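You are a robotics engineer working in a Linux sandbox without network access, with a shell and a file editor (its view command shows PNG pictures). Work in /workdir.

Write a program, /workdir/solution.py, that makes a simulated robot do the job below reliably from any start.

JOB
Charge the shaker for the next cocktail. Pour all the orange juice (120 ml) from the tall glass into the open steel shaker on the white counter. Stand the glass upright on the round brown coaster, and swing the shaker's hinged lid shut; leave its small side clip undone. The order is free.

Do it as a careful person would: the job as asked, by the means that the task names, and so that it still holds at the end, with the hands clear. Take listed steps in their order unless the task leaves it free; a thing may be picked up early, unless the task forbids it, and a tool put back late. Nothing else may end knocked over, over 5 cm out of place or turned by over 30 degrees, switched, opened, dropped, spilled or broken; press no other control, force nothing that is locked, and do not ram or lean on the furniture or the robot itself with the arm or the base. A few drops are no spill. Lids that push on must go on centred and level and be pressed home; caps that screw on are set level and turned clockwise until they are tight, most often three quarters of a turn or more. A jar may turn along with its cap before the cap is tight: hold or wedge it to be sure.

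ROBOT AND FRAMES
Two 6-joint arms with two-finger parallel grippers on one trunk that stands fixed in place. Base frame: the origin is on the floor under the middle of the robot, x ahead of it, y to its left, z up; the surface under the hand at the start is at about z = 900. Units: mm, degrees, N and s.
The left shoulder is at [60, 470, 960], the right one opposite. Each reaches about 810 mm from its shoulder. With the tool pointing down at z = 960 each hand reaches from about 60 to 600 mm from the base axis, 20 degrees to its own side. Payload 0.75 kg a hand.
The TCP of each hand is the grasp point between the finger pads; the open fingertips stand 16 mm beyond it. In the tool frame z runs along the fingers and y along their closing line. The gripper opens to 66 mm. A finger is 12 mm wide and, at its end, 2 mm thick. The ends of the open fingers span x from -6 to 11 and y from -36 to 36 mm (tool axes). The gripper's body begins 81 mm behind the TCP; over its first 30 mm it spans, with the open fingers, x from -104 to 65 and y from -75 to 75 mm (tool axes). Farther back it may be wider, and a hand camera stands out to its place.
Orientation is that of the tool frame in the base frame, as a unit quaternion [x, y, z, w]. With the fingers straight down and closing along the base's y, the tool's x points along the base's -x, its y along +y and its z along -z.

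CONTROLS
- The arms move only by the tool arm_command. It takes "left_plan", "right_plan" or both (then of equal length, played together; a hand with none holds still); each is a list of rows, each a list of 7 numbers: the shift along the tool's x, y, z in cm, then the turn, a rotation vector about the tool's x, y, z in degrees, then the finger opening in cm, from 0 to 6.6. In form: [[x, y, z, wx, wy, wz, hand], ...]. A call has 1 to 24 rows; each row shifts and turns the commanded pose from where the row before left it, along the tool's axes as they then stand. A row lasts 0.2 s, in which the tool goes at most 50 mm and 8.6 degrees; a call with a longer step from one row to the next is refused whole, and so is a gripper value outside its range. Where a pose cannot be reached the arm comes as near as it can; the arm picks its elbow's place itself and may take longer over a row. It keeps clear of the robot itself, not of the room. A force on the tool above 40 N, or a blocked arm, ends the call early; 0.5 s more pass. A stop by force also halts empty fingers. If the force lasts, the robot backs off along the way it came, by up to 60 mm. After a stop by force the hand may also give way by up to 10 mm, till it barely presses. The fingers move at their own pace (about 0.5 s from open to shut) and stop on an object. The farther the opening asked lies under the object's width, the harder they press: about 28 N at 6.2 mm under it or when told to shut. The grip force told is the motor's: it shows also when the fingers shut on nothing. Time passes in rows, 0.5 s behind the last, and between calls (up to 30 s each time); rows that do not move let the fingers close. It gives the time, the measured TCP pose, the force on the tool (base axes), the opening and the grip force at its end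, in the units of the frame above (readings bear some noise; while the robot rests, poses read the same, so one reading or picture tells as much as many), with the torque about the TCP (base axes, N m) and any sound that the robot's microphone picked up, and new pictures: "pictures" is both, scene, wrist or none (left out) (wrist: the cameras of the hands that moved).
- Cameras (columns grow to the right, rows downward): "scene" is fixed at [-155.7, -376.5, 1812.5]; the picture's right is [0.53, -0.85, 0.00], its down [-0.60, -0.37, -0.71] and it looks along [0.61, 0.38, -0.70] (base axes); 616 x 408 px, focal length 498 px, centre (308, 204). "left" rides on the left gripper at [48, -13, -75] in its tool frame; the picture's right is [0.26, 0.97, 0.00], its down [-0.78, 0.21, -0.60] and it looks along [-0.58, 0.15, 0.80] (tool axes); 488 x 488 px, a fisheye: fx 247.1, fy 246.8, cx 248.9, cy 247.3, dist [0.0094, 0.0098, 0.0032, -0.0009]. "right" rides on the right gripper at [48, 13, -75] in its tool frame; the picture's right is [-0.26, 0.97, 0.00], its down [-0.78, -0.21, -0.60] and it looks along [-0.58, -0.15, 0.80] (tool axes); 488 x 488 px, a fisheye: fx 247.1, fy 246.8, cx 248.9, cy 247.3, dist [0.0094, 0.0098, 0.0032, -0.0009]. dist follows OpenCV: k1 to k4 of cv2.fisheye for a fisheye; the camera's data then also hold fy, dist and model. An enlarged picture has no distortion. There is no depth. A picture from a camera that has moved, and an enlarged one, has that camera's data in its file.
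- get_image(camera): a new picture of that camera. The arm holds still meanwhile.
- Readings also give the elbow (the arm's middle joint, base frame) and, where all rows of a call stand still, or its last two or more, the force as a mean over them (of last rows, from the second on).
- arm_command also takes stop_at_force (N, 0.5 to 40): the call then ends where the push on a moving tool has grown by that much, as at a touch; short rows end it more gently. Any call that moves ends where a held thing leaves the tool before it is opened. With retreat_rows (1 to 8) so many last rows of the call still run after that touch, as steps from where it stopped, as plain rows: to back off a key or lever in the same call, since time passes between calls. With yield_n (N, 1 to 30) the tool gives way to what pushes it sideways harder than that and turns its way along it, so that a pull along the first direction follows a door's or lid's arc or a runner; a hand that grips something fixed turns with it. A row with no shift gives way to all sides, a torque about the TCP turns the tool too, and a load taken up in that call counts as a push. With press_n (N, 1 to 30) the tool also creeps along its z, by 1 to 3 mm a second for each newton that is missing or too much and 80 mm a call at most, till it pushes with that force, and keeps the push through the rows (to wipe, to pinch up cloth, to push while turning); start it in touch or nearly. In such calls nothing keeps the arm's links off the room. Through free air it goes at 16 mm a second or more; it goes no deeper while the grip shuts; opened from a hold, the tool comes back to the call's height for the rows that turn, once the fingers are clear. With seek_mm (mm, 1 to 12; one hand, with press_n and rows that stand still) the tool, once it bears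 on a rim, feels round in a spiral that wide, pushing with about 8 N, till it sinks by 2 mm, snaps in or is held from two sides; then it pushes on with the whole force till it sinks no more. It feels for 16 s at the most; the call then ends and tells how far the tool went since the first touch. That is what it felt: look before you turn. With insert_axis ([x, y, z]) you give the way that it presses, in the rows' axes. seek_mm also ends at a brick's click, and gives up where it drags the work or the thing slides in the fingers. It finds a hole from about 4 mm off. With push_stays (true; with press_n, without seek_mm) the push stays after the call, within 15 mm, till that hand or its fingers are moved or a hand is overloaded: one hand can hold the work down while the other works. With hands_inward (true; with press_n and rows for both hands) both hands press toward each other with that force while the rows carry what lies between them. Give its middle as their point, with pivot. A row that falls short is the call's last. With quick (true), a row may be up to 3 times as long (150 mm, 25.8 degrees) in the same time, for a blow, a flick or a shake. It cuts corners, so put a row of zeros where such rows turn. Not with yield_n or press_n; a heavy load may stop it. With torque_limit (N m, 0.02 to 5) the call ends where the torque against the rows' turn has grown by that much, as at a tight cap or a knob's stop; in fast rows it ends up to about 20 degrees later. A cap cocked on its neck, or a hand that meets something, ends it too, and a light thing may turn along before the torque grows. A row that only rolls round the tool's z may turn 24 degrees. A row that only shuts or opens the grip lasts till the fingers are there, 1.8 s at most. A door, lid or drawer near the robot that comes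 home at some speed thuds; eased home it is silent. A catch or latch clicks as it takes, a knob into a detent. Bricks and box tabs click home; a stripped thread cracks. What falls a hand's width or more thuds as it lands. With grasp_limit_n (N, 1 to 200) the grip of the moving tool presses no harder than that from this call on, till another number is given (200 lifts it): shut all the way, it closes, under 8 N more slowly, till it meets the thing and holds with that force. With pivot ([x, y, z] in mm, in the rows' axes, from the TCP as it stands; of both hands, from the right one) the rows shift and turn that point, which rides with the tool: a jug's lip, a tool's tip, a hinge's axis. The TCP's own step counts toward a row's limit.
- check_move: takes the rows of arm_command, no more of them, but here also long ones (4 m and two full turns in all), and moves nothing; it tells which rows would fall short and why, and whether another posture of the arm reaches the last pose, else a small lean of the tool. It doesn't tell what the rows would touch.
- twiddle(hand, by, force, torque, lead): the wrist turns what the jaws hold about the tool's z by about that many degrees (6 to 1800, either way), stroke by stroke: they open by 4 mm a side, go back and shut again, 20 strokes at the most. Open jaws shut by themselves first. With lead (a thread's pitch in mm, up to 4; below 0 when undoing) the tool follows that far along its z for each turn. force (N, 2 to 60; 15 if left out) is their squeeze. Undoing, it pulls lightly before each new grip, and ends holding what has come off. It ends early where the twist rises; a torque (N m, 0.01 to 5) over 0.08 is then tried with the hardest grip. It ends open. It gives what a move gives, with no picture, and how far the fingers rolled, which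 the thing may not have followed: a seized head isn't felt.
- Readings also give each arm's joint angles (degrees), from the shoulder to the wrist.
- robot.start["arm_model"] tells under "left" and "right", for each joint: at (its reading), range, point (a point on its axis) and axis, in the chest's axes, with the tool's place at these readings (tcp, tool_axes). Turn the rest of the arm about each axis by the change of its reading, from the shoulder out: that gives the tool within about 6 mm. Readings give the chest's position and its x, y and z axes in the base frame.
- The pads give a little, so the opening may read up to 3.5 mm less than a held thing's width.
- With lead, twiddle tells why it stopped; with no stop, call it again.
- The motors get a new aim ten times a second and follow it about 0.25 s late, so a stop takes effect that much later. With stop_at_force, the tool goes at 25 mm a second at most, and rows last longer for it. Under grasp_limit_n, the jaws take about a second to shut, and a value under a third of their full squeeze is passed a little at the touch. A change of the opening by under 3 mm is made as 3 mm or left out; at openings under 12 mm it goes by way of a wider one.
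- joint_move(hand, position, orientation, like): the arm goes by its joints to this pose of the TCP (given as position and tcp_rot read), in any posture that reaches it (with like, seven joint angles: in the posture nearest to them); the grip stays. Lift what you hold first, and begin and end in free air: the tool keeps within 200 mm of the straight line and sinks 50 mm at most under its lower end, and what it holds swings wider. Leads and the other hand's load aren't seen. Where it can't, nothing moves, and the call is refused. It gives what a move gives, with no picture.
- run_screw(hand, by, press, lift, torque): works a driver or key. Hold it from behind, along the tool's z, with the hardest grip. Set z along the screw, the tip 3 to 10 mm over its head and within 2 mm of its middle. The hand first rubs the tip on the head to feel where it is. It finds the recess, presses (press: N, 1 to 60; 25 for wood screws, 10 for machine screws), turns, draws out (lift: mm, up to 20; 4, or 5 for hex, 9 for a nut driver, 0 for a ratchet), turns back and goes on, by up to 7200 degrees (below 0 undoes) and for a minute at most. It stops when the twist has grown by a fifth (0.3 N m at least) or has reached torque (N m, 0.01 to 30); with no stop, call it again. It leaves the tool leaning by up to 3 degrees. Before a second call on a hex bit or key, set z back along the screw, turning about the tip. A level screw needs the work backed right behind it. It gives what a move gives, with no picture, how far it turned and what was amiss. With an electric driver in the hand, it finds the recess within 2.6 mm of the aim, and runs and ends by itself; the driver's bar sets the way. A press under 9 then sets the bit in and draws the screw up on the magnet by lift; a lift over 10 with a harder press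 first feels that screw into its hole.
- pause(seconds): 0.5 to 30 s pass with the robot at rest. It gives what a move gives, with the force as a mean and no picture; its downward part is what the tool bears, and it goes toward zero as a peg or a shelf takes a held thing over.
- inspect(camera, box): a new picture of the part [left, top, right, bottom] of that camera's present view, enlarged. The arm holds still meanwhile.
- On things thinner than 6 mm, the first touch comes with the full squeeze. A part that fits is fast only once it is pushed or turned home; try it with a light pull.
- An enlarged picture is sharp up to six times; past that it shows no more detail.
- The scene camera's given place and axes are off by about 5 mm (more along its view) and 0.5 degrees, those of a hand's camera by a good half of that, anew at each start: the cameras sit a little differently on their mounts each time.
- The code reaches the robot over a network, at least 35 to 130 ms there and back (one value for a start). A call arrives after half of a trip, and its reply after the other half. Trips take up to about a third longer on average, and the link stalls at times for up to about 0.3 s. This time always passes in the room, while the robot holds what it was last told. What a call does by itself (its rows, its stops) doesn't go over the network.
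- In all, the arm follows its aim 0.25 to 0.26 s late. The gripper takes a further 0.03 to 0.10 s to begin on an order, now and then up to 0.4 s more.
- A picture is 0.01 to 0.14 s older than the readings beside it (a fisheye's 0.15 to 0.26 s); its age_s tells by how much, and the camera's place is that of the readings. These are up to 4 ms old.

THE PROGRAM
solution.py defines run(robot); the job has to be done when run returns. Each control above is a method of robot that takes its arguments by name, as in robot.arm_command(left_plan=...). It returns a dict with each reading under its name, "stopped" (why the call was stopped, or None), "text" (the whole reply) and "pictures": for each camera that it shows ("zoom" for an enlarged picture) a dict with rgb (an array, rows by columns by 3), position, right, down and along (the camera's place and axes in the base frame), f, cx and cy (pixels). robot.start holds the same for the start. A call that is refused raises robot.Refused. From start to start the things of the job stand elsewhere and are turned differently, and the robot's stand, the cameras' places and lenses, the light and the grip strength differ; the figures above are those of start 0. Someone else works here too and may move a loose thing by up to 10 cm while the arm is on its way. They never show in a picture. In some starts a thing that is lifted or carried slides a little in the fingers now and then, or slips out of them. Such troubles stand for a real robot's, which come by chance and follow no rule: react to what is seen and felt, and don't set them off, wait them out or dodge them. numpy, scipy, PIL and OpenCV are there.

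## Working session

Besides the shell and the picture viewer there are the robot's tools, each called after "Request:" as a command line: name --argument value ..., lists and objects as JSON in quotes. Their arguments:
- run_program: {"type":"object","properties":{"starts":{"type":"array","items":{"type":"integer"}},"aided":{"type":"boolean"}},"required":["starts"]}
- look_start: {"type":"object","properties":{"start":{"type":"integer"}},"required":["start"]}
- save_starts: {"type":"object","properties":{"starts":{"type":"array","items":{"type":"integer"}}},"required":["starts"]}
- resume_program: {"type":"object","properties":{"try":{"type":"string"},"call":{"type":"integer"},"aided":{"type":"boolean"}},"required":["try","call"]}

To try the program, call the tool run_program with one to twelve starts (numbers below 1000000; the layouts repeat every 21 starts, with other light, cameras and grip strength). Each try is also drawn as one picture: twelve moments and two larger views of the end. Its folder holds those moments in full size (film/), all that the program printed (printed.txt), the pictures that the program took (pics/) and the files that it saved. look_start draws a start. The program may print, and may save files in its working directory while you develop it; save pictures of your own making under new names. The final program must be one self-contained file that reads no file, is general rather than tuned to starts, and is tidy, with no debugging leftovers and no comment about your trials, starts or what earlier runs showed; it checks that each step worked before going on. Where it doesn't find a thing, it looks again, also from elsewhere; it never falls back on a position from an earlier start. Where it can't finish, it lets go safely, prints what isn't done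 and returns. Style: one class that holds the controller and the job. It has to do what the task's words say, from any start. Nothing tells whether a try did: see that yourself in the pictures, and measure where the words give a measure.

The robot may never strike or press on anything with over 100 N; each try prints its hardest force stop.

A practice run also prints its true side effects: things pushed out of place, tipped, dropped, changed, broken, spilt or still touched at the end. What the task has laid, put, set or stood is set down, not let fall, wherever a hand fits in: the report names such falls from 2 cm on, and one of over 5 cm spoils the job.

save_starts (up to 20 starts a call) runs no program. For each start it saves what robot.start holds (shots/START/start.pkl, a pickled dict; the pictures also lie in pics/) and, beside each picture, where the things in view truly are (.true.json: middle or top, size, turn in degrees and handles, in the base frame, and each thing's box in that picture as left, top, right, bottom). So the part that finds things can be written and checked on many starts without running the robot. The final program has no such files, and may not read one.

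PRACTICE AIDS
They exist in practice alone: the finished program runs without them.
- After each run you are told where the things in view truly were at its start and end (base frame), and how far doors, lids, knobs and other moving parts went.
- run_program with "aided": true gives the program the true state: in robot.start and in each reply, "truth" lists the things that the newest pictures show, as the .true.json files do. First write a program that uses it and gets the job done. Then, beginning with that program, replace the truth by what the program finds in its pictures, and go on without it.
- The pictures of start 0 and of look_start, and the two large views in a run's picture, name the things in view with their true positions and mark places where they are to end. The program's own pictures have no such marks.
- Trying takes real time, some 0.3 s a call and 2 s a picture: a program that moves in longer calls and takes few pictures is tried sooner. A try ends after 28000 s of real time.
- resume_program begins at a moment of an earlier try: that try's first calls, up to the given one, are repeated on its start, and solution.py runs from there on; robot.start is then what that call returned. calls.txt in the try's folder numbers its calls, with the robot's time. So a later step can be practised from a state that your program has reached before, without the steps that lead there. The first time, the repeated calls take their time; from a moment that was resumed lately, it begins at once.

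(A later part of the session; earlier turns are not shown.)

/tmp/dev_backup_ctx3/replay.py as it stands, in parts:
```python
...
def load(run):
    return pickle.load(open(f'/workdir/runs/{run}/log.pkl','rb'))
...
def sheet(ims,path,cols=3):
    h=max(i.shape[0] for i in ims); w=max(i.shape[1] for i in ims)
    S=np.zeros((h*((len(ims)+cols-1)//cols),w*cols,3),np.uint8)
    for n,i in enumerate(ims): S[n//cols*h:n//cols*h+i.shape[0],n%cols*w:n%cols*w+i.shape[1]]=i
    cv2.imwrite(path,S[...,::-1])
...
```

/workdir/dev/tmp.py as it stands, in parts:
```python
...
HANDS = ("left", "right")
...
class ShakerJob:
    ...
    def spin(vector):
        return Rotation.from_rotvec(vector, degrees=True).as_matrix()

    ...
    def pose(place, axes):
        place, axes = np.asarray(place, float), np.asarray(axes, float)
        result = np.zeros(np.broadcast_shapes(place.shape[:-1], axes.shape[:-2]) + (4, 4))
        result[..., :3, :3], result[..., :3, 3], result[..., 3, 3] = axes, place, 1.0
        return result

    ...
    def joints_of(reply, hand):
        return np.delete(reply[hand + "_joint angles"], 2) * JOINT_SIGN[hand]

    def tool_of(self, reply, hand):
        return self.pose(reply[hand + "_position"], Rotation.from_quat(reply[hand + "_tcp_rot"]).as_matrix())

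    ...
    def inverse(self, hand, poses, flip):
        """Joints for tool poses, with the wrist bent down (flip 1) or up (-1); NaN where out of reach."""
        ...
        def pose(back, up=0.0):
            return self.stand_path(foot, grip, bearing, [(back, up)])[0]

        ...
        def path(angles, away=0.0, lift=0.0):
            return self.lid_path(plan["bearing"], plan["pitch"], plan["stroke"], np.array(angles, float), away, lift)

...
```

```bash
cd /workdir/runs; grep -E "PRINT|CRASH|TRUTH moved|REFUSED" 013_*/dev.txt | cut -c10-170 | head -50; cut -c1-160 013_start12/dev.txt | head -70
```

```text
12/dev.txt:[11 13s] PRINT Setback in pour_juice: the left arm took another posture
12/dev.txt:[15 19s] PRINT Setback in pour_juice: the left arm took another posture
12/dev.txt:[20 28s] PRINT Setback in pour_juice: the left arm took another posture
12/dev.txt:[25 33s] PRINT Setback in pour_juice: the left arm took another posture
12/dev.txt:[28 42s] PRINT Setback in clear_away: the left arm took another posture
12/dev.txt:[29 45s] PRINT Setback in clear_away: the left arm took another posture
12/dev.txt:[30 48s] PRINT Setback in clear_away: the left arm took another posture
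12/dev.txt:[31 51s] PRINT Setback in clear_away: the left arm took another posture
12/dev.txt:[36 60s] PRINT Setback in pour_juice: the left arm took another posture
12/dev.txt:[40 64s] PRINT Setback in pour_juice: the left arm was stopped
12/dev.txt:[44 69s] PRINT Setback in pour_juice: the left arm took another posture
12/dev.txt:[48 76s] PRINT Setback in pour_juice: the left arm took another posture
12/dev.txt:[49 76s] PRINT Setback in clear_away: the left arm took another posture
12/dev.txt:[49 76s] REFUSED arm_command row 3 steps farther than a row can; nothing moved
12/dev.txt:[49 76s] PRINT Setback in clear_away: row 3 steps farther than a row can; nothing moved
12/dev.txt:[49 76s] REFUSED arm_command row 3 steps farther than a row can; nothing moved
12/dev.txt:[49 76s] PRINT Setback in clear_away: row 3 steps farther than a row can; nothing moved
12/dev.txt:[49 76s] REFUSED arm_command row 3 steps farther than a row can; nothing moved
12/dev.txt:[49 76s] PRINT Setback in clear_away: row 3 steps farther than a row can; nothing moved
12/dev.txt:[49 76s] PRINT Not done: pour the juice into the shaker; stand the glass on the coaster; shut the lid; clear the hands away and check the result
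13/dev.txt:[55 89s] TRUTH moved glass [408.0, -284.0, 983.0] [410.0, -285.0, 981.0] yaw 58.0 58.0 tilt 0
19/dev.txt:[28 35s] PRINT Setback in pour_juice: the right arm was stopped
19/dev.txt:[35 44s] PRINT Setback in pour_juice: the right arm was stopped
19/dev.txt:[42 53s] PRINT Setback in pour_juice: the right arm was stopped
19/dev.txt:[49 62s] PRINT Setback in pour_juice: the right arm was stopped
19/dev.txt:[62 81s] TRUTH moved glass [606.0, -37.0, 976.0] [606.0, -34.0, 975.0] yaw -75.0 -75.0 tilt 0
19/dev.txt:[74 97s] PRINT Setback in pour_juice: the right arm took another posture
19/dev.txt:[79 107s] PRINT Setback in pour_juice: the right arm took another posture
19/dev.txt:[84 116s] PRINT Setback in pour_juice: the right arm took another posture
19/dev.txt:[89 125s] PRINT Setback in pour_juice: the right arm took another posture
19/dev.txt:[91 133s] PRINT Setback in clear_away: the right arm took another posture
19/dev.txt:[91 133s] REFUSED arm_command row 9 steps farther than a row can; nothing moved
19/dev.txt:[91 133s] PRINT Setback in clear_away: row 9 steps farther than a row can; nothing moved
19/dev.txt:[91 133s] REFUSED arm_command row 9 steps farther than a row can; nothing moved
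19/dev.txt:[91 133s] PRINT Setback in clear_away: row 9 steps farther than a row can; nothing moved
19/dev.txt:[91 133s] REFUSED arm_command row 9 steps farther than a row can; nothing moved
19/dev.txt:[91 133s] PRINT Setback in clear_away: row 9 steps farther than a row can; nothing moved
19/dev.txt:[91 133s] PRINT Not done: pour the juice into the shaker; stand the glass on the coaster; shut the lid; clear the hands away and check the result
[0 0s] survey
[0 0s]   fit fingers left m 0.97 sh 1.00 su 2.4 
[0 0s]   fit fingers right m 0.97 sh 1.00 su 1.1 
[0 0s] search glass shaker coaster measure
[4 0s]   match glass scene 40.0 m 0.92 sh 1.00 err [3 9 0] tilt 0/0
[5 0s]   match shaker scene 40.0 m 0.75 sh 1.00 err [ 0 11  0] yaw -0
[6 0s]   match coaster scene 40.0 m 0.93 sh 1.00 err [1 6 0]
[7 0s]   match measure scene 40.0 m 0.72 sh 0.92 err [ 0 10  0]
[7 0s] pour_juice
[8 0s]   fit shaker scene m 0.72 sh 1.00 su 0.3 err [-1 10  0] yaw -0
[8 0s]   lid read 95.0 true 95.0
[9 0s]   fit coaster scene m 0.93 sh 1.00 su 0.8 err [ 0  7 -1]
[10 0s]   fit glass scene m 0.90 sh 1.00 su 0.5 err [-1  7  0] tilt 0/0
[10 0s]  plan {'cost': 1, 'hand': 'left', 'gap': 32, 'bearing': -42}  [-74  20 106 -58 -37  44] [-67  32  77 -78 -25  71]
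[10 0s] take_glass
[11 13s] TEXT left hand out of reach, approached as far as the arm can: row 17 (row 17: the arm can't take that pose from this posture; short by 24.0 mm and 3.0
[11 13s]  travel left [-74  20 106 -58 -37  44] off [  8.2 -32.4  13.4  45.6  37.9 -45.2]
[11 13s] PRINT Setback in pour_juice: the left arm took another posture
[11 13s] pour_juice
[12 13s]   fit shaker scene m 0.74 sh 1.00 su 0.3 err [-2  9  0] yaw -0
[12 13s]   lid read 95.0 true 95.0
[13 13s]   fit coaster scene m 0.93 sh 1.00 su 0.5 err [-1  6 -1]
[14 13s]   fit glass scene m 0.91 sh 1.00 su 0.4 err [-1  7  0] tilt 0/0
[14 13s]  plan {'cost': 1, 'hand': 'left', 'gap': 32, 'bearing': -42}  [-74  20 106 -58 -37  44] [-67  32  77 -78 -25  71]
[14 13s] take_glass
[15 19s]  travel left [-74  20 106 -58 -37  44] off [  9.  -32.8  12.3  -4.4  38.9   4.3]
[15 19s] PRINT Setback in pour_juice: the left arm took another posture
[15 19s] pour_juice
[16 19s]   fit shaker scene m 0.74 sh 1.00 su 0.2 err [-3  9  0] yaw -0
[16 19s]   lid read 95.0 true 95.0
[17 19s]   fit coaster scene m 0.93 sh 1.00 su 0.4 err [-2  6 -1]
[18 19s]   fit glass scene m 0.91 sh 1.00 su 0.3 err [-2  7  0] tilt 0/0
[18 19s]  plan {'cost': 1, 'hand': 'left', 'gap': 32, 'bearing': -42}  [-74  20 106 -58 -37  44] [-67  32  77 -78 -25  71]
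[18 19s] take_glass
[20 28s]  travel left [-74  20 106 -58 -37  44] off [  8.8 -32.6  12.1  -0.2  38.7   0.1]
[20 28s] PRINT Setback in pour_juice: the left arm took another posture
[20 28s] pour_juice
[21 28s]   fit shaker scene m 0.72 sh 1.00 su 0.2 err [-3  8  0] yaw -0
[21 28s]   lid read 95.0 true 95.0
[22 28s]   fit coaster scene m 0.94 sh 1.00 su 0.3 err [-2  6 -1]
[23 28s]   fit glass scene m 0.91 sh 1.00 su 0.3 err [-2  6  0] tilt 0/0
[23 28s]  plan {'cost': 1, 'hand': 'left', 'gap': 32, 'bearing': -43}  [-74  20 106 -58 -37  44] [-67  32  77 -78 -25  71]
[23 28s] take_glass
[24 30s] TEXT left hand out of reach, approached as far as the arm can: row 1 (row 1: the arm can't take that pose from this posture; short by 3.0 mm and 1.0 de
[25 33s] TEXT left hand out of reach, approached as far as the arm can: row 11 (row 11: joint 4 at its end (1 is at the shoulder); short by 24.0 mm and 4.0 degr
[25 33s]  travel left [-74  20 106 -58 -37  44] off [  12.6  -39.1   16.6 -116.6   54.6  115.5]
[25 33s] PRINT Setback in pour_juice: the left arm took another posture
[25 33s] clear_away
[26 35s] TEXT left hand out of reach, approached as far as the arm can: row 5 (row 5: joint 4 at its end (1 is at the shoulder); short by 8.0 mm and 2.0 degrees
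[27 37s] TEXT left hand out of reach, approached as far as the arm can: row 7 (row 7: joint 4 at its end (1 is at the shoulder); short by 17.0 mm and 4.0 degree
[28 42s]  travel left [  0 -19  91   0 109   0] off [-14.  -28.8  24.2   0.3  11.9 -42.3]
[28 42s] PRINT Setback in clear_away: the left arm took another posture
[28 42s] clear_away
[29 45s]  travel left [  0 -19  91   0 109   0] off [-13.5 -29.9  24.6   0.4  11.5 -42. ]
[29 45s] PRINT Setback in clear_away: the left arm took another posture
[29 45s] clear_away
[30 48s]  travel left [  0 -19  91   0 109   0] off [-12.6 -29.8  24.7   0.4  11.4 -40.7]
[30 48s] PRINT Setback in clear_away: the left arm took another posture
[30 48s] clear_away
[31 51s]  travel left [  0 -19  91   0 109   0] off [-12.6 -29.9  24.6   0.3  11.6 -40.7]
[31 51s] PRINT Setback in clear_away: the left arm took another posture
[31 51s] pour_juice
[32 51s]   fit shaker scene m 0.73 sh 1.00 su 0.1 err [-3  8  1] yaw -0
[32 51s]   lid read 95.0 true 95.0
[33 51s]   fit coaster scene m 0.94 sh 1.00 su 0.3 err [-2  5 -1]
[34 51s]   fit glass scene m 0.91 sh 1.00 su 0.3 err [-2  6  0] tilt 0/0
[34 51s]  plan {'cost': 1, 'hand': 'left', 'gap': 32, 'bearing': -43}  [-74  20 106 -58 -37  44] [-67  32  77 -78 -25  71]
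[34 51s] take_glass
[36 60s]  travel left [-74  20 106 -58 -37  44] off [   0.2    9.9   -4.5  152.9   92.2 -171.7]
[36 60s] PRINT Setback in pour_juice: the left arm took another posture
```

```bash
cd /workdir/dev; cat calls.py; python - <<'EOF'
from replay import *
np.set_printoptions(suppress=True,linewidth=200)
D=load('013_start12')
for k,v in D['start']['arm_model']['left'].items(): print(k,v)
for n in (11,15,19,20,24,25,26,27,28,29):
    name,k,rep=D['calls'][n-1]; print(n,name,len(k.get('left_plan',[])),rep['left_joint angles'],rep['left_position'],rep['left_elbow'],rep['stopped'])
print(rep.keys())
EOF
grep -n "row 17" ../runs/013_start12/calls.txt | cut -c1-600 | head -3; sed -n 11,12p ../runs/013_start12/calls.txt | cut -c1-300; grep -vE "fit|lid read" ../runs/013_start19/dev.txt | cut -c1-200 | head -60
```

```text
import pickle,sys,numpy as np
C=pickle.load(open(f'/workdir/runs/{sys.argv[1]}/log.pkl','rb'))['calls']
for rng in sys.argv[2:]:
    a,b=map(int,rng.split('-'))
    for i in range(a,b+1):
        n,k,r=C[i-1]
        if n not in('arm_command','joint_move'): continue
        h=k.get('hand') or ('left' if 'left_plan' in k else 'right')
        I=lambda v:np.round(v).astype(int).tolist()
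        g=[t for t in r.get('truth') or [] if 'glass' in t['name']]
        print(i,'%.1f'%r['time'],h[0],'J'+str(I(np.delete(k['like'],2))) if n=='joint_move' else 'rows%d'%len(k[h+'_plan']),'q',I(np.delete(r[h+'_joint angles'],2)),'p',I(r[h+'_position']),'F',I(r[h+'_contact_force']),'w',r[h+'_width'],'STOP' if r['stopped'] else '',r.get('heard') or '')
at [0.12, -19.29, 0.0, 90.78, -0.14, 108.91, 0.13]
range [[-175.0, 175.0], [-104.0, 70.0], [0.0, 0.0], [2.0, 178.0], [-175.0, 175.0], [-105.0, 126.0], [-175.0, 175.0]]
point [[60.0, 470.0, -48.1], [60.0, 470.0, 0.0], [60.0, 470.0, 0.0], [17.1, 470.1, 302.8], [206.7, 469.7, 366.3], [301.6, 469.5, 398.1], [300.8, 469.8, 293.3]]
axis [[0.0, 0.0, -1.0], [0.002, 1.0, 0.0], [0.0, 0.0, 0.0], [0.002, 1.0, 0.0], [-0.9483, 0.0019, -0.3175], [0.0012, 1.0, 0.0023], [0.007, -0.0023, 1.0]]
slides [False, False, False, False, False, False, False]
tcp [300.2, 470.0, 198.3]
tool_axes [[-1.0, -0.0019, 0.0062], [-0.0018, 1.0, 0.0023], [-0.0062, 0.0023, -1.0]]
11 arm_command 22 [65.4, -12.9, 0.0, 119.8, 12.0, 0.9, 0.8] [254.2, 43.6, 1117.3] [56.0, 478.0, 1266.0] None
15 arm_command 23 [64.7, -13.2, 0.0, 118.6, 62.0, 2.0, -48.7] [255.2, 42.1, 1129.2] [56.1, 478.8, 1266.1] None
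19 arm_command 15 [47.1, -18.2, 0.0, 109.8, 44.4, 58.8, -33.0] [219.6, 122.9, 1130.6] [35.1, 497.1, 1264.0] None
20 arm_command 15 [64.9, -13.0, 0.0, 118.4, 57.9, 1.8, -44.5] [254.9, 40.8, 1129.7] [55.7, 479.2, 1266.0] None
24 arm_command 15 [65.0, -12.9, 0.0, 118.6, 56.9, 1.7, -43.9] [254.6, 40.9, 1128.0] [55.8, 477.9, 1266.0] None
25 arm_command 15 [61.2, -19.5, 0.0, 122.8, 174.3, 17.7, -160.0] [270.2, 75.3, 1208.7] [39.1, 507.8, 1263.1] None
26 arm_command 23 [57.9, -20.2, 0.0, 122.3, 171.5, -0.3, -160.8] [294.5, 96.8, 1157.1] [34.8, 511.0, 1262.0] None
27 arm_command 23 [57.5, -27.0, 0.0, 125.0, 173.3, 16.7, -168.9] [275.4, 119.4, 1242.5] [15.0, 540.0, 1253.9] None
28 arm_command 23 [14.1, -48.1, 0.0, 115.0, -0.4, 120.8, 42.4] [124.0, 455.5, 1124.5] [-117.9, 515.1, 1205.0] None
29 arm_command 12 [13.6, -49.2, 0.0, 115.4, -0.5, 120.4, 42.1] [121.9, 456.8, 1123.9] [-123.0, 514.0, 1201.1] None
dict_keys(['stopped', 'time', 'left_position', 'left_tcp_rot', 'left_contact_force', 'left_torque', 'left_width', 'left_gripper_force', 'left_joint angles', 'left_elbow', 'right_position', 'right_tcp_rot', 'right_contact_force', 'right_torque', 'right_width', 'right_gripper_force', 'right_joint angles', 'right_elbow', "left joints allow a turn about the tool's z of", 'chest position', 'chest axes', 'truth'])
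11 12.7 s arm_command
12 12.8 s inspect
[0 0s] survey
[0 0s] search glass shaker coaster measure
[4 0s]   match glass scene 40.0 m 0.92 sh 1.00 err [16 10  0] tilt 0/0
[5 0s]   match shaker scene 40.0 m 0.74 sh 1.00 err [13  9  0] yaw 1
[6 0s]   match coaster scene 40.0 m 0.51 sh 1.00 err [ 6 12 -1]
[7 0s]   match coaster scene 40.0 m 0.00 sh 0.00 err [-484   94 -900]
[8 0s]   match coaster right 40.0 m 0.92 sh 0.45 err [7 7 0]
[9 0s]   match measure scene 40.0 m 0.78 sh 1.00 err [17  7  0]
[9 0s] pour_juice
[11 0s]   match coaster scene 15.0 m 0.43 sh 1.00 err [10 12 -1]
[12 0s]  plan {'cost': 3, 'hand': 'right', 'gap': 19, 'bearing': 28}  [ 58  28  98  49 -41 -38] [ 52  41  65  68 -27 -63]
[12 0s] take_glass
[13 13s]  travel right [ 58  28  98  49 -41 -38] off [-0.1 -0.5 -0.   0.2  0.  -0.9]
[25 26s] STOP arm_command stopped in row 10 (right hand): the force on the tool passed its limit at 40 N (the readin
[26 28s] STOP arm_command stopped in row 9 (right hand): the force on the tool passed its limit at 40 N (the reading
[27 32s] STOP arm_command stopped in row 14 (right hand): the force on the tool passed its limit at 40 N (the readin
[28 35s] STOP arm_command stopped in row 14 (right hand): the force on the tool passed its limit at 40 N (the readin
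[28 35s] PRINT Setback in pour_juice: the right arm was stopped
[28 35s] pour_juice
[30 35s]   match coaster scene 15.0 m 0.60 sh 0.77 err [-1  4  0]
[31 35s]  plan {'cost': 14, 'hand': 'right', 'gap': 12, 'bearing': 104, 'side': -90, 'offset': -9}  [ 57  21  77  91  47 -97] [53 30 70 99 57 15]
[32 38s] STOP arm_command stopped in row 5 (right hand): the force on the tool passed its limit at 40 N (the reading
[33 40s] STOP arm_command stopped in row 7 (right hand): the force on the tool passed its limit at 40 N (the reading
[34 42s] STOP arm_command stopped in row 8 (right hand): the force on the tool passed its limit at 40 N (the reading
[35 44s] STOP arm_command stopped in row 6 (right hand): the force on the tool passed its limit at 40 N (the reading
[35 44s]  travel right [ 57  21  77  91  47 -97] off [ -4.4  22.2  -7.  -27.  -70.2  38.6]
[35 44s] PRINT Setback in pour_juice: the right arm was stopped
[35 44s] pour_juice
[38 44s]  plan {'cost': 14, 'hand': 'right', 'gap': 12, 'bearing': 104, 'side': -90, 'offset': -9}  [ 57  21  77  91  47 -97] [53 30 70 99 57 15]
[39 47s] STOP arm_command stopped in row 5 (right hand): the force on the tool passed its limit at 40 N (the reading
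[40 50s] STOP arm_command stopped in row 9 (right hand): the force on the tool passed its limit at 40 N (the reading
[41 51s] STOP arm_command stopped in row 6 (right hand): the force on the tool passed its limit at 40 N (the reading
[42 53s] STOP arm_command stopped in row 7 (right hand): the force on the tool passed its limit at 40 N (the reading
[42 53s]  travel right [ 57  21  77  91  47 -97] off [ -5.5  20.2  -7.  -26.3 -63.3  37.1]
[42 53s] PRINT Setback in pour_juice: the right arm was stopped
[42 53s] pour_juice
[45 53s]  plan {'cost': 14, 'hand': 'right', 'gap': 12, 'bearing': 104, 'side': -90, 'offset': -9}  [ 57  21  77  91  47 -97] [53 30 70 99 57 15]
[46 56s] STOP arm_command stopped in row 5 (right hand): the force on the tool passed its limit at 40 N (the reading
[47 58s] STOP arm_command stopped in row 6 (right hand): the force on the tool passed its limit at 40 N (the reading
[48 60s] STOP arm_command stopped in row 8 (right hand): the force on the tool passed its limit at 40 N (the reading
[49 62s] STOP arm_command stopped in row 6 (right hand): the force on the tool passed its limit at 40 N (the reading
[49 62s]  travel right [ 57  21  77  91  47 -97] off [ -5.8  19.3  -5.  -25.  -60.1  35.4]
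[49 62s] PRINT Setback in pour_juice: the right arm was stopped
[49 62s] clear_away
[49 62s] put_down right
[51 62s]  plan {'cost': 7, 'hand': 'right', 'gap': 19, 'bearing': 62}  [ 25  33  89 -60 -44  48] [ 29  40  67 -73 -34  66]
[52 68s]  travel right [ 29  40  67 -73 -34  66] off [ 0.  -0.3  0.   1.5 -0.2 -1.6]
[52 68s] lower_glass
[62 81s] TRUTH moved glass [606.0, -37.0, 976.0] [606.0, -34.0, 975.0] yaw -75.0 -75.0 tilt 0
[66 91s]  travel right [  0 -19  90   0 110   0] off [-2.7 -0.9  1.4  2.1 -1.3 -2. ]
[69 91s]   match coaster scene 15.0 m 0.68 sh 0.77 err [-1  2  0]
[70 91s] pour_juice
[73 91s]  plan {'cost': 3, 'hand': 'right', 'gap': 21, 'bearing': 63}  [ 23  29  96 -60 -47  46] [ 30  41  66 -74 -34  67]
[73 91s] take_glass
[74 97s] TEXT right hand out of reach, approached as far as the arm can: row 17 (row 17: the arm can't take that pose from this posture; short by 19.0 mm and 4.0 degrees)
[74 97s]  travel right [ 23  29  96 -60 -47  46] off [  5.5 -30.5  15.   -1.7  48.5   9.8]
[74 97s] PRINT Setback in pour_juice: the right arm took another posture
[74 97s] pour_juice
[77 97s]  plan {'cost': 3, 'hand': 'right', 'gap': 21, 'bearing': 63}  [ 23  29  96 -60 -47  46] [ 30  41  66 -74 -34  67]
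[77 97s] take_glass
```

```bash
cd /workdir/dev; cat > t_cross.py <<'EOF'
from replay import *
import glob,os
np.set_printoptions(suppress=True,linewidth=200,precision=1)
for r in sorted(glob.glob('/workdir/runs/'+sys.argv[1])):
    D=load(os.path.basename(r))
    class R: start=D['start']
    J=ShakerJob(R); C={h:J.tool_of(D['start'],h) for h in HANDS}; last={h:D['start'] for h in HANDS}; bad=0
    for n,(name,k,rep) in enumerate(D['calls'],1):
        if name!='arm_command': continue
        h='left' if 'left_plan' in k else 'right'; P=[C[h]]
        for row in k[h+'_plan']: P.append(P[-1]@J.pose(np.array(row[:3])*10,J.spin(row[3:6])))
        q=J.inverse(h,np.array(P),1); i=int(np.nanargmin(q[:,4])) if np.isfinite(q[:,4]).any() else 0
        miss=np.linalg.norm(P[-1][:3,3]-rep[h+'_position'])
        if q[i,4]<8 and not bad:
            s=slice(max(i-2,0),i+3)
            print(os.path.basename(r)[4:],n,h[0],'from %.0f'%J.joints_of(last[h],h)[4],'q123',q[i,:3].round(),'q5',q[s,4],'q4',q[s,3].round(),'FAIL' if miss>40 and not rep['stopped'] else '')
            bad=miss>40 and not rep['stopped']
        C[h]=J.tool_of(rep,h) if rep['stopped'] else P[-1]; last[h]=rep
EOF
python t_cross.py '01[23]_*' | cut -c1-150
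```

```text
start1 11 r from 109 q123 [ 53.  -8. 124.] q5 [19.8 11.   2.1  6.7 15.5] q4 [-14. -11.  -8. 172. 174.] 
start1 27 r from -26 q123 [63. 15. 82.] q5 [13.5  8.   1.1  6.8 14.9] q4 [-98. -98. -96.  80.  79.] 
start1 43 r from 23 q123 [61.  0. 99.] q5 [6.4 2.2 1.5 4.2 5.3] q4 [ 87.  89. -87. -86. -90.] 
start1 57 r from -45 q123 [ 33. -15. 130.] q5 [19.9 11.2  2.5  6.2 14.9] q4 [174. 172. 170. -12. -14.] 
start10 19 r from 109 q123 [ 27.   3. 110.] q5 [14.3  5.6  3.1 11.8 20.5] q4 [-45. -47. 130. 128. 127.] 
start10 35 r from -26 q123 [42. 15. 73.] q5 [8.1 4.2 0.4 3.5 7.3] q4 [142. 150. 156. -12.  -3.] 
start10 54 r from 20 q123 [ 51.  -3. 103.] q5 [9.9 5.  0.1 4.8 9.7] q4 [-37. -35.  -8. 147. 149.] 
start10 66 r from -38 q123 [ 36. -33. 148.] q5 [14.1  5.6  3.  11.5 20.1] q4 [155. 154. -25. -26. -27.] 
start3 11 l from 109 q123 [-51. -11. 123.] q5 [16.3  8.4  0.2  8.4 16.9] q4 [  35.   35.   45. -146. -146.] 
start3 29 l from -26 q123 [-38.  -3.  86.] q5 [6.9 4.6 3.5] q4 [ -97. -103. -106.] 
start3 30 l from -4 q123 [-37.  -2.  85.] q5 [3.5 2.4 0.2 3.2 6.5] q4 [-106. -109. -122.   58.   49.] 
start3 48 l from 56 q123 [-33.   3.  78.] q5 [8.1 4.5 0.8 2.9 6.6] q4 [  31.   40.   50. -124. -115.] 
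start3 61 l from -42 q123 [-57.  -6. 122.] q5 [17.3  8.7  0.1  8.5 17.1] q4 [-173. -172.  174.   12.   13.] 
start3 79 r from 86 q123 [ 39. -26. 128.] q5 [8.  3.2 0.9] q4 [83. 83. 83.] 
start3 80 r from 1 q123 [ 39. -26. 128.] q5 [0.9 1.5 6. ] q4 [ 83. -98. -97.] 
start3 90 r from -48 q123 [ 27. -13. 128.] q5 [14.9  5.9  3.  12.  20.9] q4 [177. 176.  -7.  -7.  -8.] 
start4 12 l from 109 q123 [-44.  -2. 117.] q5 [14.6  6.6  1.8 10.6 19.5] q4 [  80.   77. -109. -111. -115.] 
start4 27 l from -22 q123 [-40.  15.  79.] q5 [7.2 3.1 1.1 5.3 9.7] q4 [-109. -111.   69.   66.   64.] 
start4 44 l from 38 q123 [-41.  19.  78.] q5 [7.7 3.4 0.9 5.3 9.6] q4 [  74.   76. -105. -103. -101.] 
start4 57 l from -29 q123 [-43.  -3. 110.] q5 [16.2  9.2  2.4  4.4 11. ] q4 [-124. -126. -128.   52.   50.] 
start4 58 r from 109 q123 [  3.  -7. 105.] q5 [18.4 10.1  2.   6.  11.2] q4 [-34. -37. -41. 137. 135.] 
start4 74 r from -84 q123 [35. 24. 64.] q5 [16.2  8.5  0.8  6.9 14.6] q4 [ 88.  89.  87. -89. -89.] 
start4 75 r from 22 q123 [39. 25. 72.] q5 [6.5 3.5 0.5 2.5 5.5] q4 [-37. -28. -17. 169. 178.] 
start4 91 r from -36 q123 [ 37.  -0. 108.] q5 [14.9  6.   2.8 11.7 20.6] q4 [-131. -135.   42.   38.   35.] 
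start4 97 r from 109 q123 [ 31.   7. 106.] q5 [19.2 10.6  2.   6.6 15.3] q4 [  19.   21.   22. -156. -154.] 
start4 125 r from -42 q123 [ 37.  -6. 119.] q5 [18.2  9.4  0.7  8.1 16.9] q4 [-138. -141. -144.   33.   31.] 
start4 131 l from 18 q123 [ 4.  6. 83.] q5 [14.5  8.9  0.4  7.9 16.1] q4 [  37.   39.   46. -135. -131.] 
start4 139 l from -67 q123 [  3. -16.  95.] q5 [14.3  7.1  0.2  7.7 12.6] q4 [-102. -107.   88.   65.   61.] 
start8 20 l from 75 q123 [-64. -11. 117.] q5 [18.5 10.1  1.7  6.8 15.2] q4 [-12. -14. -14. 162. 160.] 
start8 36 l from -23 q123 [-56. -15. 110.] q5 [ 7.8  5.7  1.   9.6 18.1] q4 [  78.   71. -109. -108. -107.] 
start8 53 l from 26 q123 [-61.  -5. 101.] q5 [ 9.3  3.4  2.4  8.2 13.8] q4 [-108. -107.   74.   75.   76.] 
start8 65 l from -42 q123 [-67. -17. 131.] q5 [16.7  7.9  0.9  9.7 18.4] q4 [-178. -172.   16.   20.   26.] 
start8 82 r from 10 q123 [ 26. -23. 123.] q5 [7.5 3.5 2.5 8.3 9.4] q4 [  85.   84.  -95.  -96. -101.] 
start8 97 r from -39 q123 [ 17. -10. 123.] q5 [13.6  4.8  4.1 12.9 21.7] q4 [179. 178.  -6.  -7.  -9.] 
start11 11 r from 109 q123 [ 33. -16. 129.] q5 [17.2  8.6  0.1  8.7 17.3] q4 [ -11.  -10. -155.  174.  176.] 
start11 27 r from -36 q123 [77. 10. 67.] q5 [10.1  6.   2.   2.1  6.2] q4 [-134. -142. -150.   21.   12.] 
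start11 42 r from 55 q123 [ 45. -15. 125.] q5 [10.3  3.6  2.5  8.1 13.4] q4 [-28. -24. 160. 163. 166.] 
start11 55 r from -52 q123 [ 20. -27. 142.] q5 [19.7 11.   2.3  6.4 15.1] q4 [177. 177. 178.  -6.  -6.] 
start12 11 l from 109 q123 [-65. -15. 120.] q5 [18.8 11.4  3.4  5.  13.6] q4 [-10. -16. -23. 150. 143.] FAIL
start13 11 r from 109 q123 [ 30. -12. 124.] q5 [19.  10.4  1.7  7.  15.7] q4 [  30.   32.   32. -143. -141.] 
start13 58 r from -76 q123 [ 54. -33. 128.] q5 [15.6  7.1  1.4  9.9 15.6] q4 [-103. -108.   68.   62.   58.] 
start14 12 r from 42 q123 [ 37. -33. 151.] q5 [16.5  7.8  0.9  9.6 18.3] q4 [-69. -69. 112. 111. 110.] 
start14 49 r from -9 q123 [ 32. -16.  98.] q5 [6.  3.  0.1 2.7 5.5] q4 [-136. -140. -136.   30.   25.] 
start14 55 r from 23 q123 [ 12. -10. 106.] q5 [7.2 3.1 1.  5.1 9.2] q4 [ -2.  -3. 180. 178. 178.] 
start14 69 r from -45 q123 [ 21. -13. 129.] q5 [21.5 12.7  3.8  5.  13.9] q4 [175. 174. 174.  -8.  -8.] 
start15 11 r from 109 q123 [ 32. -41. 149.] q5 [16.7  7.9  0.4  8.3 17. ] q4 [  44.   48.   44. -130. -130.] 
start15 45 r from -15 q123 [59. -7. 93.] q5 [ 7.9  3.7  0.8  5.5 10.4] q4 [-119. -125.   45.   40.   33.] 
start15 46 r from 25 q123 [30. -4. 97.] q5 [8.  4.1 0.2 3.6 7.5] q4 [   1.    1.    7. -179. -179.] 
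start15 59 r from -46 q123 [ 11.  -8. 127.] q5 [21.1 12.4  3.7  4.9 13.6] q4 [-179. -179. -179.    1.    1.] 
start16 11 r from 109 q123 [  9.  -8. 110.] q5 [8.5 3.7 1.3] q4 [-49. -51. -51.] 
start16 12 r from 2 q123 [  9.  -8. 111.] q5 [ 1.3  1.   5.7 12.5] q4 [-51. 124. 123. 120.] 
start16 27 r from -68 q123 [29. 16. 80.] q5 [17.5 10.5  3.4  3.6 10.6] q4 [144. 153. 161.  -9.  -1.] 
start16 43 r from 26 q123 [ 55. -12. 116.] q5 [11.1  6.3  1.5  3.5  8.5] q4 [  64.   63.   60. -116. -118.] 
start16 57 r from -50 q123 [ 53. -33. 134.] q5 [18.1  9.7  1.2  7.2 15.6] q4 [-108. -112. -115.   57.   53.] 
start17 12 r from 25 q123 [ 66. -28. 129.] q5 [16.1  7.6  0.9  9.5 18. ] q4 [  50.   55. -116. -115. -111.] 
start17 29 r from -57 q123 [ 80. -35. 142.] q5 [11.6  6.2  0.7  4.8 10.3] q4 [175. 167. 159. -30. -39.] 
start17 45 r from 17 q123 [ 44. -30. 123.] q5 [13.1  7.2  1.6  9.  15.3] q4 [  -2.    4. -166. -160. -154.] 
start17 59 r from -75 q123 [ 38. -27. 133.] q5 [12.5  4.2  4.1  9.7 12.5] q4 [-113. -117.   56.   54.   52.] 
start18 11 r from 109 q123 [ 32. -32. 148.] q5 [14.4  5.8  1.   9.6 18.2] q4 [  60.   66. -113. -115. -117.] 
start18 58 r from -43 q123 [ 17.  -3. 118.] q5 [19.3 10.6  1.9  6.8 15.5] q4 [174. 174. 174.  -7.  -8.] 
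start19 13 r from 109 q123 [ 43.  -9. 122.] q5 [16.1  7.2  1.7 10.6 16.5] q4 [  28.   30. -148. -144. -142.] 
start19 32 r from -30 q123 [48. 21. 82.] q5 [18.5 10.6  3.4  3.4  9.7] q4 [-115. -114. -112.   67.   69.] 
start19 39 r from -25 q123 [47. 21. 81.] q5 [13.7  6.2  0.8  7.4 13.7] q4 [-115. -114.   68.   69.   69.] 
start19 46 r from -18 q123 [49. 19. 85.] q5 [10.5  5.1  0.1  4.9  9.6] q4 [-114. -113.  130.   72.   72.] 
start19 47 r from -16 q123 [50. 27. 80.] q5 [6.9 6.1 5.9] q4 [-114. -114. -114.] 
start19 48 r from -15 q123 [50. 28. 79.] q5 [8.2 7.4 7.2 7.2] q4 [-114. -114. -114. -114.] 
start19 49 r from -15 q123 [50. 27. 80.] q5 [6.5 6.4 5.9] q4 [-114. -114. -114.] 
start19 65 r from -38 q123 [ 12. -11. 119.] q5 [12.7  5.6  1.8  6.9  9.5] q4 [131. 135. -45. -41. -40.] 
start19 74 r from 108 q123 [ 29.  -3. 112.] q5 [21.7 13.   4.1  4.7 13.5] q4 [-59. -60. -61. 122. 121.] FAIL
start20 12 r from 29 q123 [ 42. -36. 136.] q5 [20.8 12.4  4.1  4.2 12.5] q4 [  46.   50.   54. -121. -117.] 
start20 29 r from -51 q123 [ 64. -11. 106.] q5 [21.  12.1  3.3  5.5 14.4] q4 [-69. -71. -73. 103. 101.] 
start20 45 r from 33 q123 [ 33.   2. 102.] q5 [12.1  7.5  2.5  2.8  8.6] q4 [  28.   25.   22. -163. -166.] 
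start20 59 r from -46 q123 [ 18. -15. 130.] q5 [21.4 12.5  3.7  5.2 14.1] q4 [177. 176. 174.  -5.  -7.] 
start21 19 r from 109 q123 [ 34. -28. 144.] q5 [22.1 13.2  4.2  4.7 13.7] q4 [-11. -10.  -9. 174. 175.] 
start21 40 r from -35 q123 [ 38.  -0. 102.] q5 [16.   8.8  0.3  8.1 16.6] q4 [ 109.  102.   95.  -93. -100.] 
start21 70 r from 22 q123 [ 14. -19. 112.] q5 [ 8.7  3.4  2.1  7.9 13.9] q4 [   7.   10. -163. -160. -155.] 
start21 83 r from -60 q123 [ 24. -38. 150.] q5 [17.9 10.5  1.9  6.7 15.3] q4 [-143. -145. -147.   29.   27.] 
start21 124 r from 108 q123 [ 33. -47. 149.] q5 [15.4  6.6  2.2 11.1 19.9] q4 [  46.   51. -125. -120. -115.] 
start21 154 r from -42 q123 [ 18. -47. 155.] q5 [16.8  7.9  0.9  9.8 18.6] q4 [-121. -124.   55.   52.   49.] 
start22 11 r from 109 q123 [ 53.  -8. 124.] q5 [19.7 10.9  2.1  6.8 15.6] q4 [-14. -12. -10. 172. 174.] 
start22 29 r from -25 q123 [63. 15. 82.] q5 [12.1  9.8  2.3  6.2 14.8] q4 [-103. -103. -102.   79.   79.] 
start22 46 r from 24 q123 [ 50.  -2. 102.] q5 [7.6 4.3 0.8 2.7 6.4] q4 [  26.   24.   22. -162. -165.] 
start22 59 r from -40 q123 [ 31.  -9. 122.] q5 [14.8  5.8  3.1 12.  21. ] q4 [176. 175.  -7.  -8.  -9.] 
```

```bash
cd /workdir/dev; python calls.py 013_start19 13-66 | cut -c1-130; cat t_fric4.py | head -40
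```

```text
13 13.4 r rows21 q [58, 27, 98, 49, -41, -39] p [468, -8, 1011] F [-7, -15, 3] w 66.0  
14 14.3 r rows2 q [58, 27, 98, 49, -41, -40] p [468, -7, 1011] F [-6, -9, 2] w 66.0  
16 16.3 r rows6 q [57, 33, 94, 46, -43, -35] p [487, -1, 983] F [-9, -14, 4] w 66.0  
17 17.3 r rows2 q [57, 34, 94, 45, -43, -35] p [485, 1, 978] F [2, 2, 4] w 66.0  
19 19.1 r rows5 q [55, 38, 86, 47, -40, -37] p [512, 15, 973] F [-12, -15, 2] w 66.0  
21 20.4 r rows3 q [54, 41, 80, 48, -37, -40] p [530, 24, 974] F [-12, -16, 2] w 66.0  
23 22.0 r rows4 q [53, 44, 74, 50, -34, -43] p [548, 33, 975] F [-14, -16, 3] w 66.0  
24 23.4 r rows3 q [53, 44, 74, 50, -34, -43] p [549, 34, 974] F [-12, -13, 3] w 58.0  
25 25.9 r rows10 q [53, 44, 71, 62, -30, -56] p [551, 38, 976] F [5, 5, 1] w 58.0 STOP 
26 28.2 r rows14 q [53, 44, 70, 63, -30, -57] p [551, 38, 978] F [4, 4, -2] w 58.0 STOP 
27 31.8 r rows14 q [53, 44, 70, 63, -30, -57] p [552, 39, 984] F [2, 2, -2] w 58.0 STOP 
28 35.3 r rows14 q [53, 44, 70, 63, -30, -57] p [550, 40, 986] F [1, 2, -1] w 58.0 STOP 
32 38.4 r rows23 q [53, 43, 72, 64, -28, -57] p [547, 37, 976] F [-13, -18, 1] w 58.0 STOP 
33 40.2 r rows23 q [53, 43, 71, 62, -26, -56] p [548, 41, 978] F [4, 2, -1] w 58.0 STOP 
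34 42.3 r rows23 q [53, 43, 71, 64, -26, -58] p [547, 40, 976] F [4, 5, 0] w 58.0 STOP 
35 44.1 r rows23 q [52, 43, 71, 63, -25, -58] p [548, 41, 976] F [4, 4, 0] w 58.0 STOP 
39 47.3 r rows23 q [52, 41, 73, 63, -22, -57] p [544, 38, 976] F [-12, -15, 3] w 58.0 STOP 
40 49.5 r rows22 q [52, 41, 72, 66, -19, -60] p [544, 42, 980] F [3, 1, 0] w 58.0 STOP 
41 51.2 r rows21 q [51, 41, 72, 64, -19, -58] p [544, 44, 984] F [2, 4, -2] w 58.0 STOP 
42 53.2 r rows21 q [51, 41, 71, 64, -18, -59] p [543, 47, 987] F [4, 6, 0] w 58.0 STOP 
46 56.3 r rows23 q [51, 40, 73, 65, -16, -60] p [538, 44, 975] F [-12, -13, 1] w 57.7 STOP 
47 58.0 r rows24 q [51, 40, 73, 63, -15, -58] p [538, 47, 979] F [0, 2, 0] w 57.7 STOP 
48 60.2 r rows24 q [51, 40, 73, 65, -15, -60] p [536, 45, 974] F [-1, -1, 0] w 57.7 STOP 
49 61.9 r rows24 q [51, 40, 73, 65, -15, -61] p [536, 46, 976] F [-2, -1, 0] w 57.7 STOP 
52 67.8 r rows22 q [30, 40, 68, -72, -36, 65] p [603, -33, 1047] F [4, 4, -8] w 57.7  
54 69.6 r rows5 q [30, 40, 64, -96, -32, 88] p [603, -30, 1030] F [-22, -15, -3] w 57.7  
55 70.8 r rows3 q [30, 41, 64, -97, -32, 89] p [605, -31, 1014] F [4, 1, 3] w 57.7  
56 71.9 r rows2 q [30, 42, 64, -98, -33, 90] p [603, -30, 1007] F [-5, -3, 1] w 57.7  
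57 73.6 r rows6 q [30, 44, 66, -90, -32, 81] p [604, -29, 981] F [4, 1, 2] w 57.7  
58 74.8 r rows3 q [30, 44, 66, -90, -32, 82] p [605, -29, 979] F [6, 3, 0] w 57.7  
59 76.0 r rows3 q [30, 44, 66, -89, -32, 80] p [605, -29, 974] F [5, 2, 3] w 57.7  
60 77.4 r rows4 q [30, 44, 66, -88, -32, 78] p [606, -29, 974] F [10, 6, 0] w 57.7  
61 78.3 r rows2 q [30, 44, 66, -87, -32, 78] p [606, -28, 974] F [-12, -9, 3] w 57.7  
62 80.6 r rows3 q [30, 44, 66, -87, -32, 78] p [606, -28, 974] F [6, 4, 0] w 66.0  
63 83.5 r rows12 q [26, 32, 86, -79, -38, 66] p [572, -90, 987] F [19, 10, -5] w 66.0  
65 87.2 r rows14 q [11, -11, 118, -37, 8, 27] p [524, -398, 1098] F [2, -2, -8] w 66.0  
66 90.6 r rows14 q [-3, -20, 92, 2, 108, -2] p [299, -474, 1156] F [2, 0, -9] w 66.0  
import pickle,numpy as np
from final import *
rows=[r for r in pickle.load(open('fric.pkl','rb')) if not (r[0]=='011_start4' and r[1]>68 and r[1]<92) and not r[8]]
np.set_printoptions(precision=2,suppress=True,linewidth=200)
J=ShakerJob.__new__(ShakerJob)
X=[];Y=[];S=[]
for r in rows:
    h,q=r[2],r[3]
    P=J.forward(h,q); wc=P[:3,3]-HAND_LENGTH*P[:3,2]
    Jac=r[9].copy(); arm=(wc-P[:3,3])/1000
    Jac[:3]+=np.cross(Jac[3:].T,arm).T
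    held=50<r[7]<63
    F=r[5][:3]+(np.array([0,0,2.7]) if held else 0)
    tau=Jac.T@np.r_[F,r[5][3:]]
    e=J.elbow(h,q)-SHOULDER[h]
    out=J.turn(2,q[0])[:,0]
    X.append([e@out/300,(wc-J.elbow(h,q))@out/300,(P[:3,3]-SHOULDER[h])@out/600*held,*r[4],q[2]]); Y.append(tau); S.append(r[0]+r[2][0])
X=np.array(X);Y=np.array(Y);S=np.array(S)
for j in range(6):
    for sg in (1,-1):
        m=X[:,3+j]*sg>2
        A=np.c_[np.ones(m.sum()),X[m,:3]]; c=np.linalg.lstsq(A,Y[m,j],rcond=None)[0]
        print(j,sg,m.sum(),np.percentile(Y[m,j],[5,25,50,75,95]),'fit',c,'res',np.std(Y[m,j]-A@c).round(2))
for s in np.unique(S):
    m=S==s
    print(s,m.sum(),[ (np.median(Y[m&(X[:,3+j]*sg>2),j]).round(1).item()) for j in range(3) for sg in(1,-1)])
```

```bash
cd /workdir/dev; python - <<'EOF'
from replay import *
np.set_printoptions(suppress=True,linewidth=200,precision=1)
D=load('013_start19')
class R: start=D['start']
J=ShakerJob(R); C={h:J.tool_of(D['start'],h) for h in HANDS}
for n,(name,k,rep) in enumerate(D['calls'],1):
    if name!='arm_command': continue
    h='left' if 'left_plan' in k else 'right'; P=[C[h]]
    for row in k[h+'_plan']: P.append(P[-1]@J.pose(np.array(row[:3])*10,J.spin(row[3:6])))
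    if n in(25,26,27,32,33,52):
        q=J.inverse(h,np.array(P),-1)
        print(n,rep['stopped'] if n in(25,32) else (rep['stopped'] or '')[:20]); print(' q2',q[:15,1]); print(' q3',q[:15,2]); print(' end',J.joints_of(rep,h),rep['right_contact_force'],rep['right_torque'],[t['centre'] for t in rep.get('truth') or [] if 'glass' in t['name']])
    C[h]=J.tool_of(rep,h) if rep['stopped'] else P[-1]
print(D['start'].keys())
EOF
```

```text
25 stopped in row 10 (right hand): the force on the tool passed its limit at 40 N (the readings are from after the stop); the commanded pose is now the measured one
 q2 [44.4 43.9 43.  42.1 41.1 40.  38.9 37.8 36.7 35.6 35.1]
 q3 [73.2 73.1 72.9 72.7 72.5 71.9 71.4 70.8 70.2 69.6 69.3]
 end [ 53.1  44.3  70.6  61.7 -29.9 -56.1] [5.1, 5.1, 1.0] [0.03, 0.29, 0.27] [[550.0, 34.0, 977.0]]
26 stopped in row 9 (ri
 q2 [44.3 43.9 43.  42.  41.1 40.1 39.  37.9 36.9 35.8 34.7 35.6 36.5 37.4 37.6]
 q3 [70.6 70.5 70.3 70.1 69.8 69.7 69.7 69.6 69.6 69.5 69.5 69.8 70.  70.3 70.5]
 end [ 53.2  44.2  70.3  63.1 -29.7 -57. ] [3.6, 4.0, -2.3] [-0.09, -0.17, -0.05] [[550.0, 35.0, 979.0]]
27 stopped in row 14 (r
 q2 [44.2 43.8 42.9 42.  41.  40.1 39.1 39.2 40.2 41.1 41.4 40.5 39.6 38.6 38.1]
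 q3 [70.3 70.2 69.9 69.7 69.5 69.3 69.2 69.3 69.6 69.9 70.4 70.1 69.8 69.6 69.6]
 end [ 53.2  43.9  70.   63.2 -29.7 -57.1] [1.9, 2.2, -2.3] [-0.03, -0.35, -0.27] [[550.0, 35.0, 985.0]]
32 stopped in row 5 (right hand): the force on the tool passed its limit at 40 N (the readings are from after the stop); the commanded pose is now the measured one
 q2 [ 43.8  43.   41.5  38.   31.8  26.   20.8  15.9  11.4   7.1   3.   -1.   -4.8  -8.5 -12.1]
 q3 [ 70.   70.   69.8  70.9  74.9  78.7  82.1  85.3  88.3  91.2  93.9  96.5  99.  101.5 103.9]
 end [ 52.9  43.   71.8  63.7 -27.5 -57.2] [-12.6, -17.5, 0.6] [-0.09, 0.19, 0.35] [[545.0, 34.0, 977.0]]
33 stopped in row 7 (ri
 q2 [43.  42.3 41.  38.9 36.4 37.2 38.6 36.7 34.3 35.4 36.6 34.9 32.6 33.3 34.7]
 q3 [71.8 71.6 71.2 70.7 70.5 70.9 72.2 71.7 71.3 71.8 73.2 73.  72.6 73.  74.3]
 end [ 52.7  43.1  71.2  62.2 -26.3 -56. ] [4.0, 1.6, -1.1] [-0.08, 0.14, 0.41] [[546.0, 37.0, 979.0]]
52 
 q2 [40.1 39.5 38.3 36.6 36.5 36.4 36.2 36.1 36.  35.9 35.7 35.6 35.5 35.4 35.3]
 q3 [73.2 73.  72.6 72.  71.7 71.3 71.  70.6 70.3 70.  69.6 69.3 69.  68.6 68.3]
 end [ 29.7  39.6  68.2 -71.8 -35.8  65.2] [4.0, 3.6, -7.9] [-0.01, 0.04, -0.41] [[603.0, -41.0, 1048.0]]
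dict_keys(['stopped', 'text', 'time', 'left_position', 'left_tcp_rot', 'left_contact_force', 'left_torque', 'left_width', 'left_gripper_force', 'left_joint angles', 'left_elbow', 'right_position', 'right_tcp_rot', 'right_contact_force', 'right_torque', 'right_width', 'right_gripper_force', 'right_joint angles', 'right_elbow', 'chest position', 'chest axes', 'truth', 'pictures', 'arm_model'])
```

```bash
cd /workdir/dev; ls ../runs/013_start19/film ../runs/013_start19/pics | head -70 | tr '\n' ' '; python - <<'EOF'
from replay import *
D=load('013_start19')
ims=[]
for e in D['log']:
    if e['what']=='fit' and e['n'] in(22,29,31,36,37):
        im=cv2.imdecode(e['picture']['rgb'],1); print(e['n'],e['name'],e['camera'],im.shape); ims.append(cv2.resize(im,None,fx=450/im.shape[0],fy=450/im.shape[0]))
sheet(ims,'/tmp/replay.png',3)
EOF
```

```text
../runs/013_start19/film: 00_0s.png 01_5s.png 02_19s.png 03_32s.png 04_44s.png 05_56s.png 06_62s.png 07_74s.png 08_87s.png 09_103s.png 10_122s.png 11_133s.png  ../runs/013_start19/pics: 000_left.json 000_left.png 000_right.json 000_right.png 000_scene.json 000_scene.png 001_scene.json 001_scene.png 002_left.json 002_left.png 003_right.json 003_right.png 004_zoom.json 004_zoom.png 005_zoom.json 005_zoom.png 007_zoom.json 007_zoom.png 008_zoom.json 008_zoom.png 009_zoom.json 009_zoom.png 010_zoom.json 010_zoom.png 011_zoom.json 011_zoom.png 012_zoom.json 012_zoom.png 013_zoom.json 013_zoom.png 017_right.json 017_right.png 020_right.json 020_right.png 023_right.json 023_right.png 025_right.json 025_right.png 034_zoom.json 034_zoom.png 035_zoom.json 035_zoom.png 036_zoom.json 036_zoom.png 043_zoom.json 043_zoom.png 044_zoom.json 044_zoom.png 045_zoom.json 045_zoom.png 051_zoom.json 051_zoom.png 052_zoom.json 052_zoom.png 053_zoom.json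 22 glass right (488, 488, 3)
29 shaker scene (408, 616, 3)
31 shaker scene (408, 616, 3)
36 shaker scene (408, 616, 3)
37 coaster scene (408, 616, 3)
```

View /workdir/runs/013_start19/film.png

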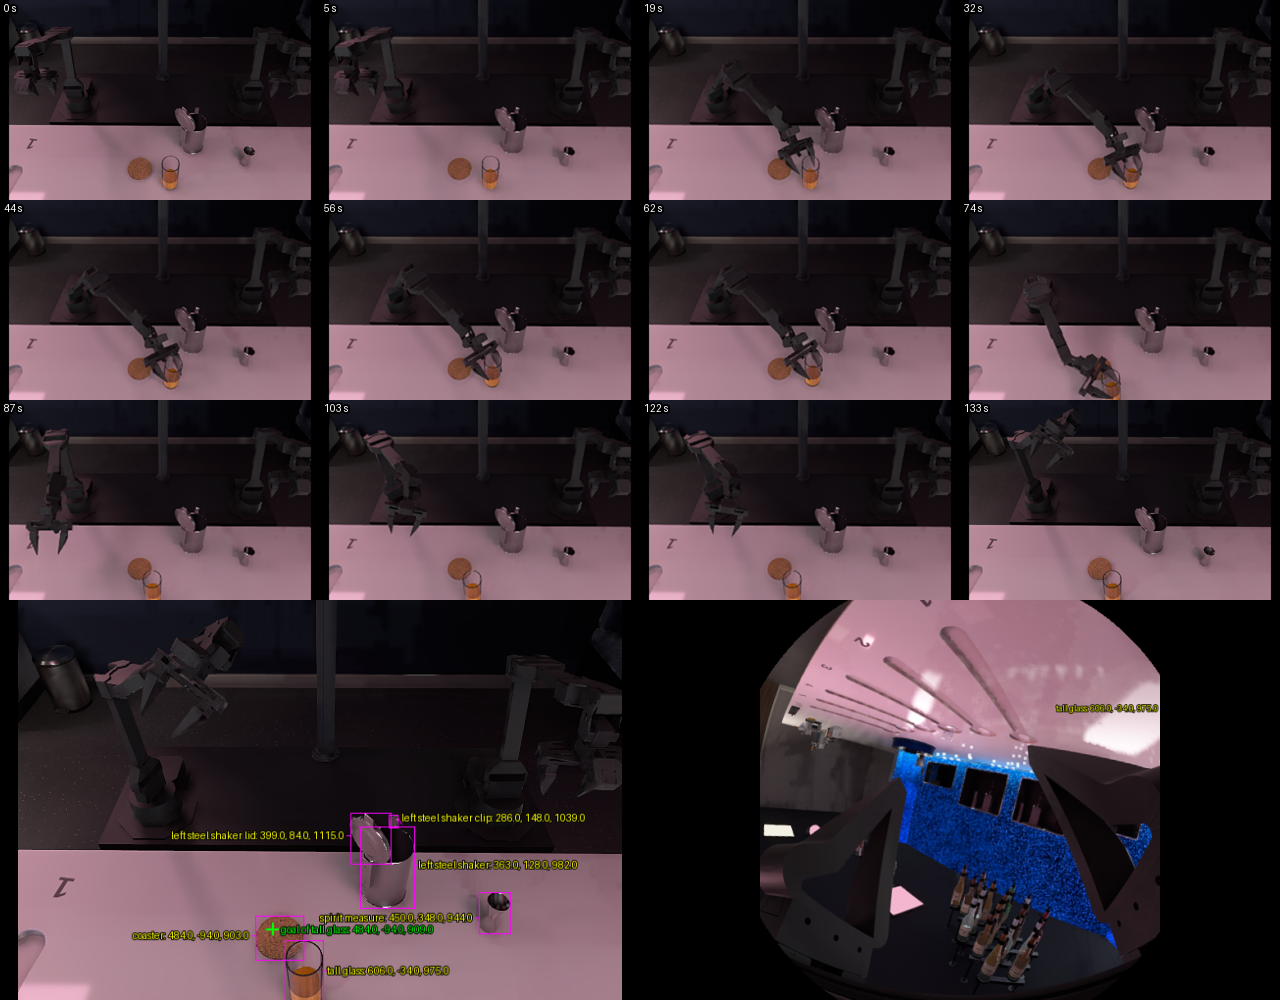

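```bash
cd /workdir; sed -n 22,27p runs/013_start19/calls.txt; cat > solution.py <<'EOF'
import numpy as np
from scipy.spatial.transform import Rotation as R
def run(robot):
    rep=robot.start; A=R.from_quat(rep['right_tcp_rot']).as_matrix()
    def go(d,n=1,**k):
        r=robot.arm_command(right_plan=[[*(A.T@d/10/n),0,0,0,5.0]]*n,**k)
        print(d,n,'%.1f'%r['time'],np.delete(r['right_joint angles'],2).tolist(),r['right_position'],r['right_contact_force'],'STOP' if r['stopped'] else '')
    for i in range(8): go(np.array([0,0,10.]))
    go(np.array([0,0,0.]),5)
    for i in range(6): go(np.array([-7,-7,0.]))
EOF
```

```text
22 20.5 s get_image
23 22.0 s arm_command
24 23.4 s arm_command
25 25.9 s arm_command
26 28.2 s arm_command
27 31.8 s arm_command
```

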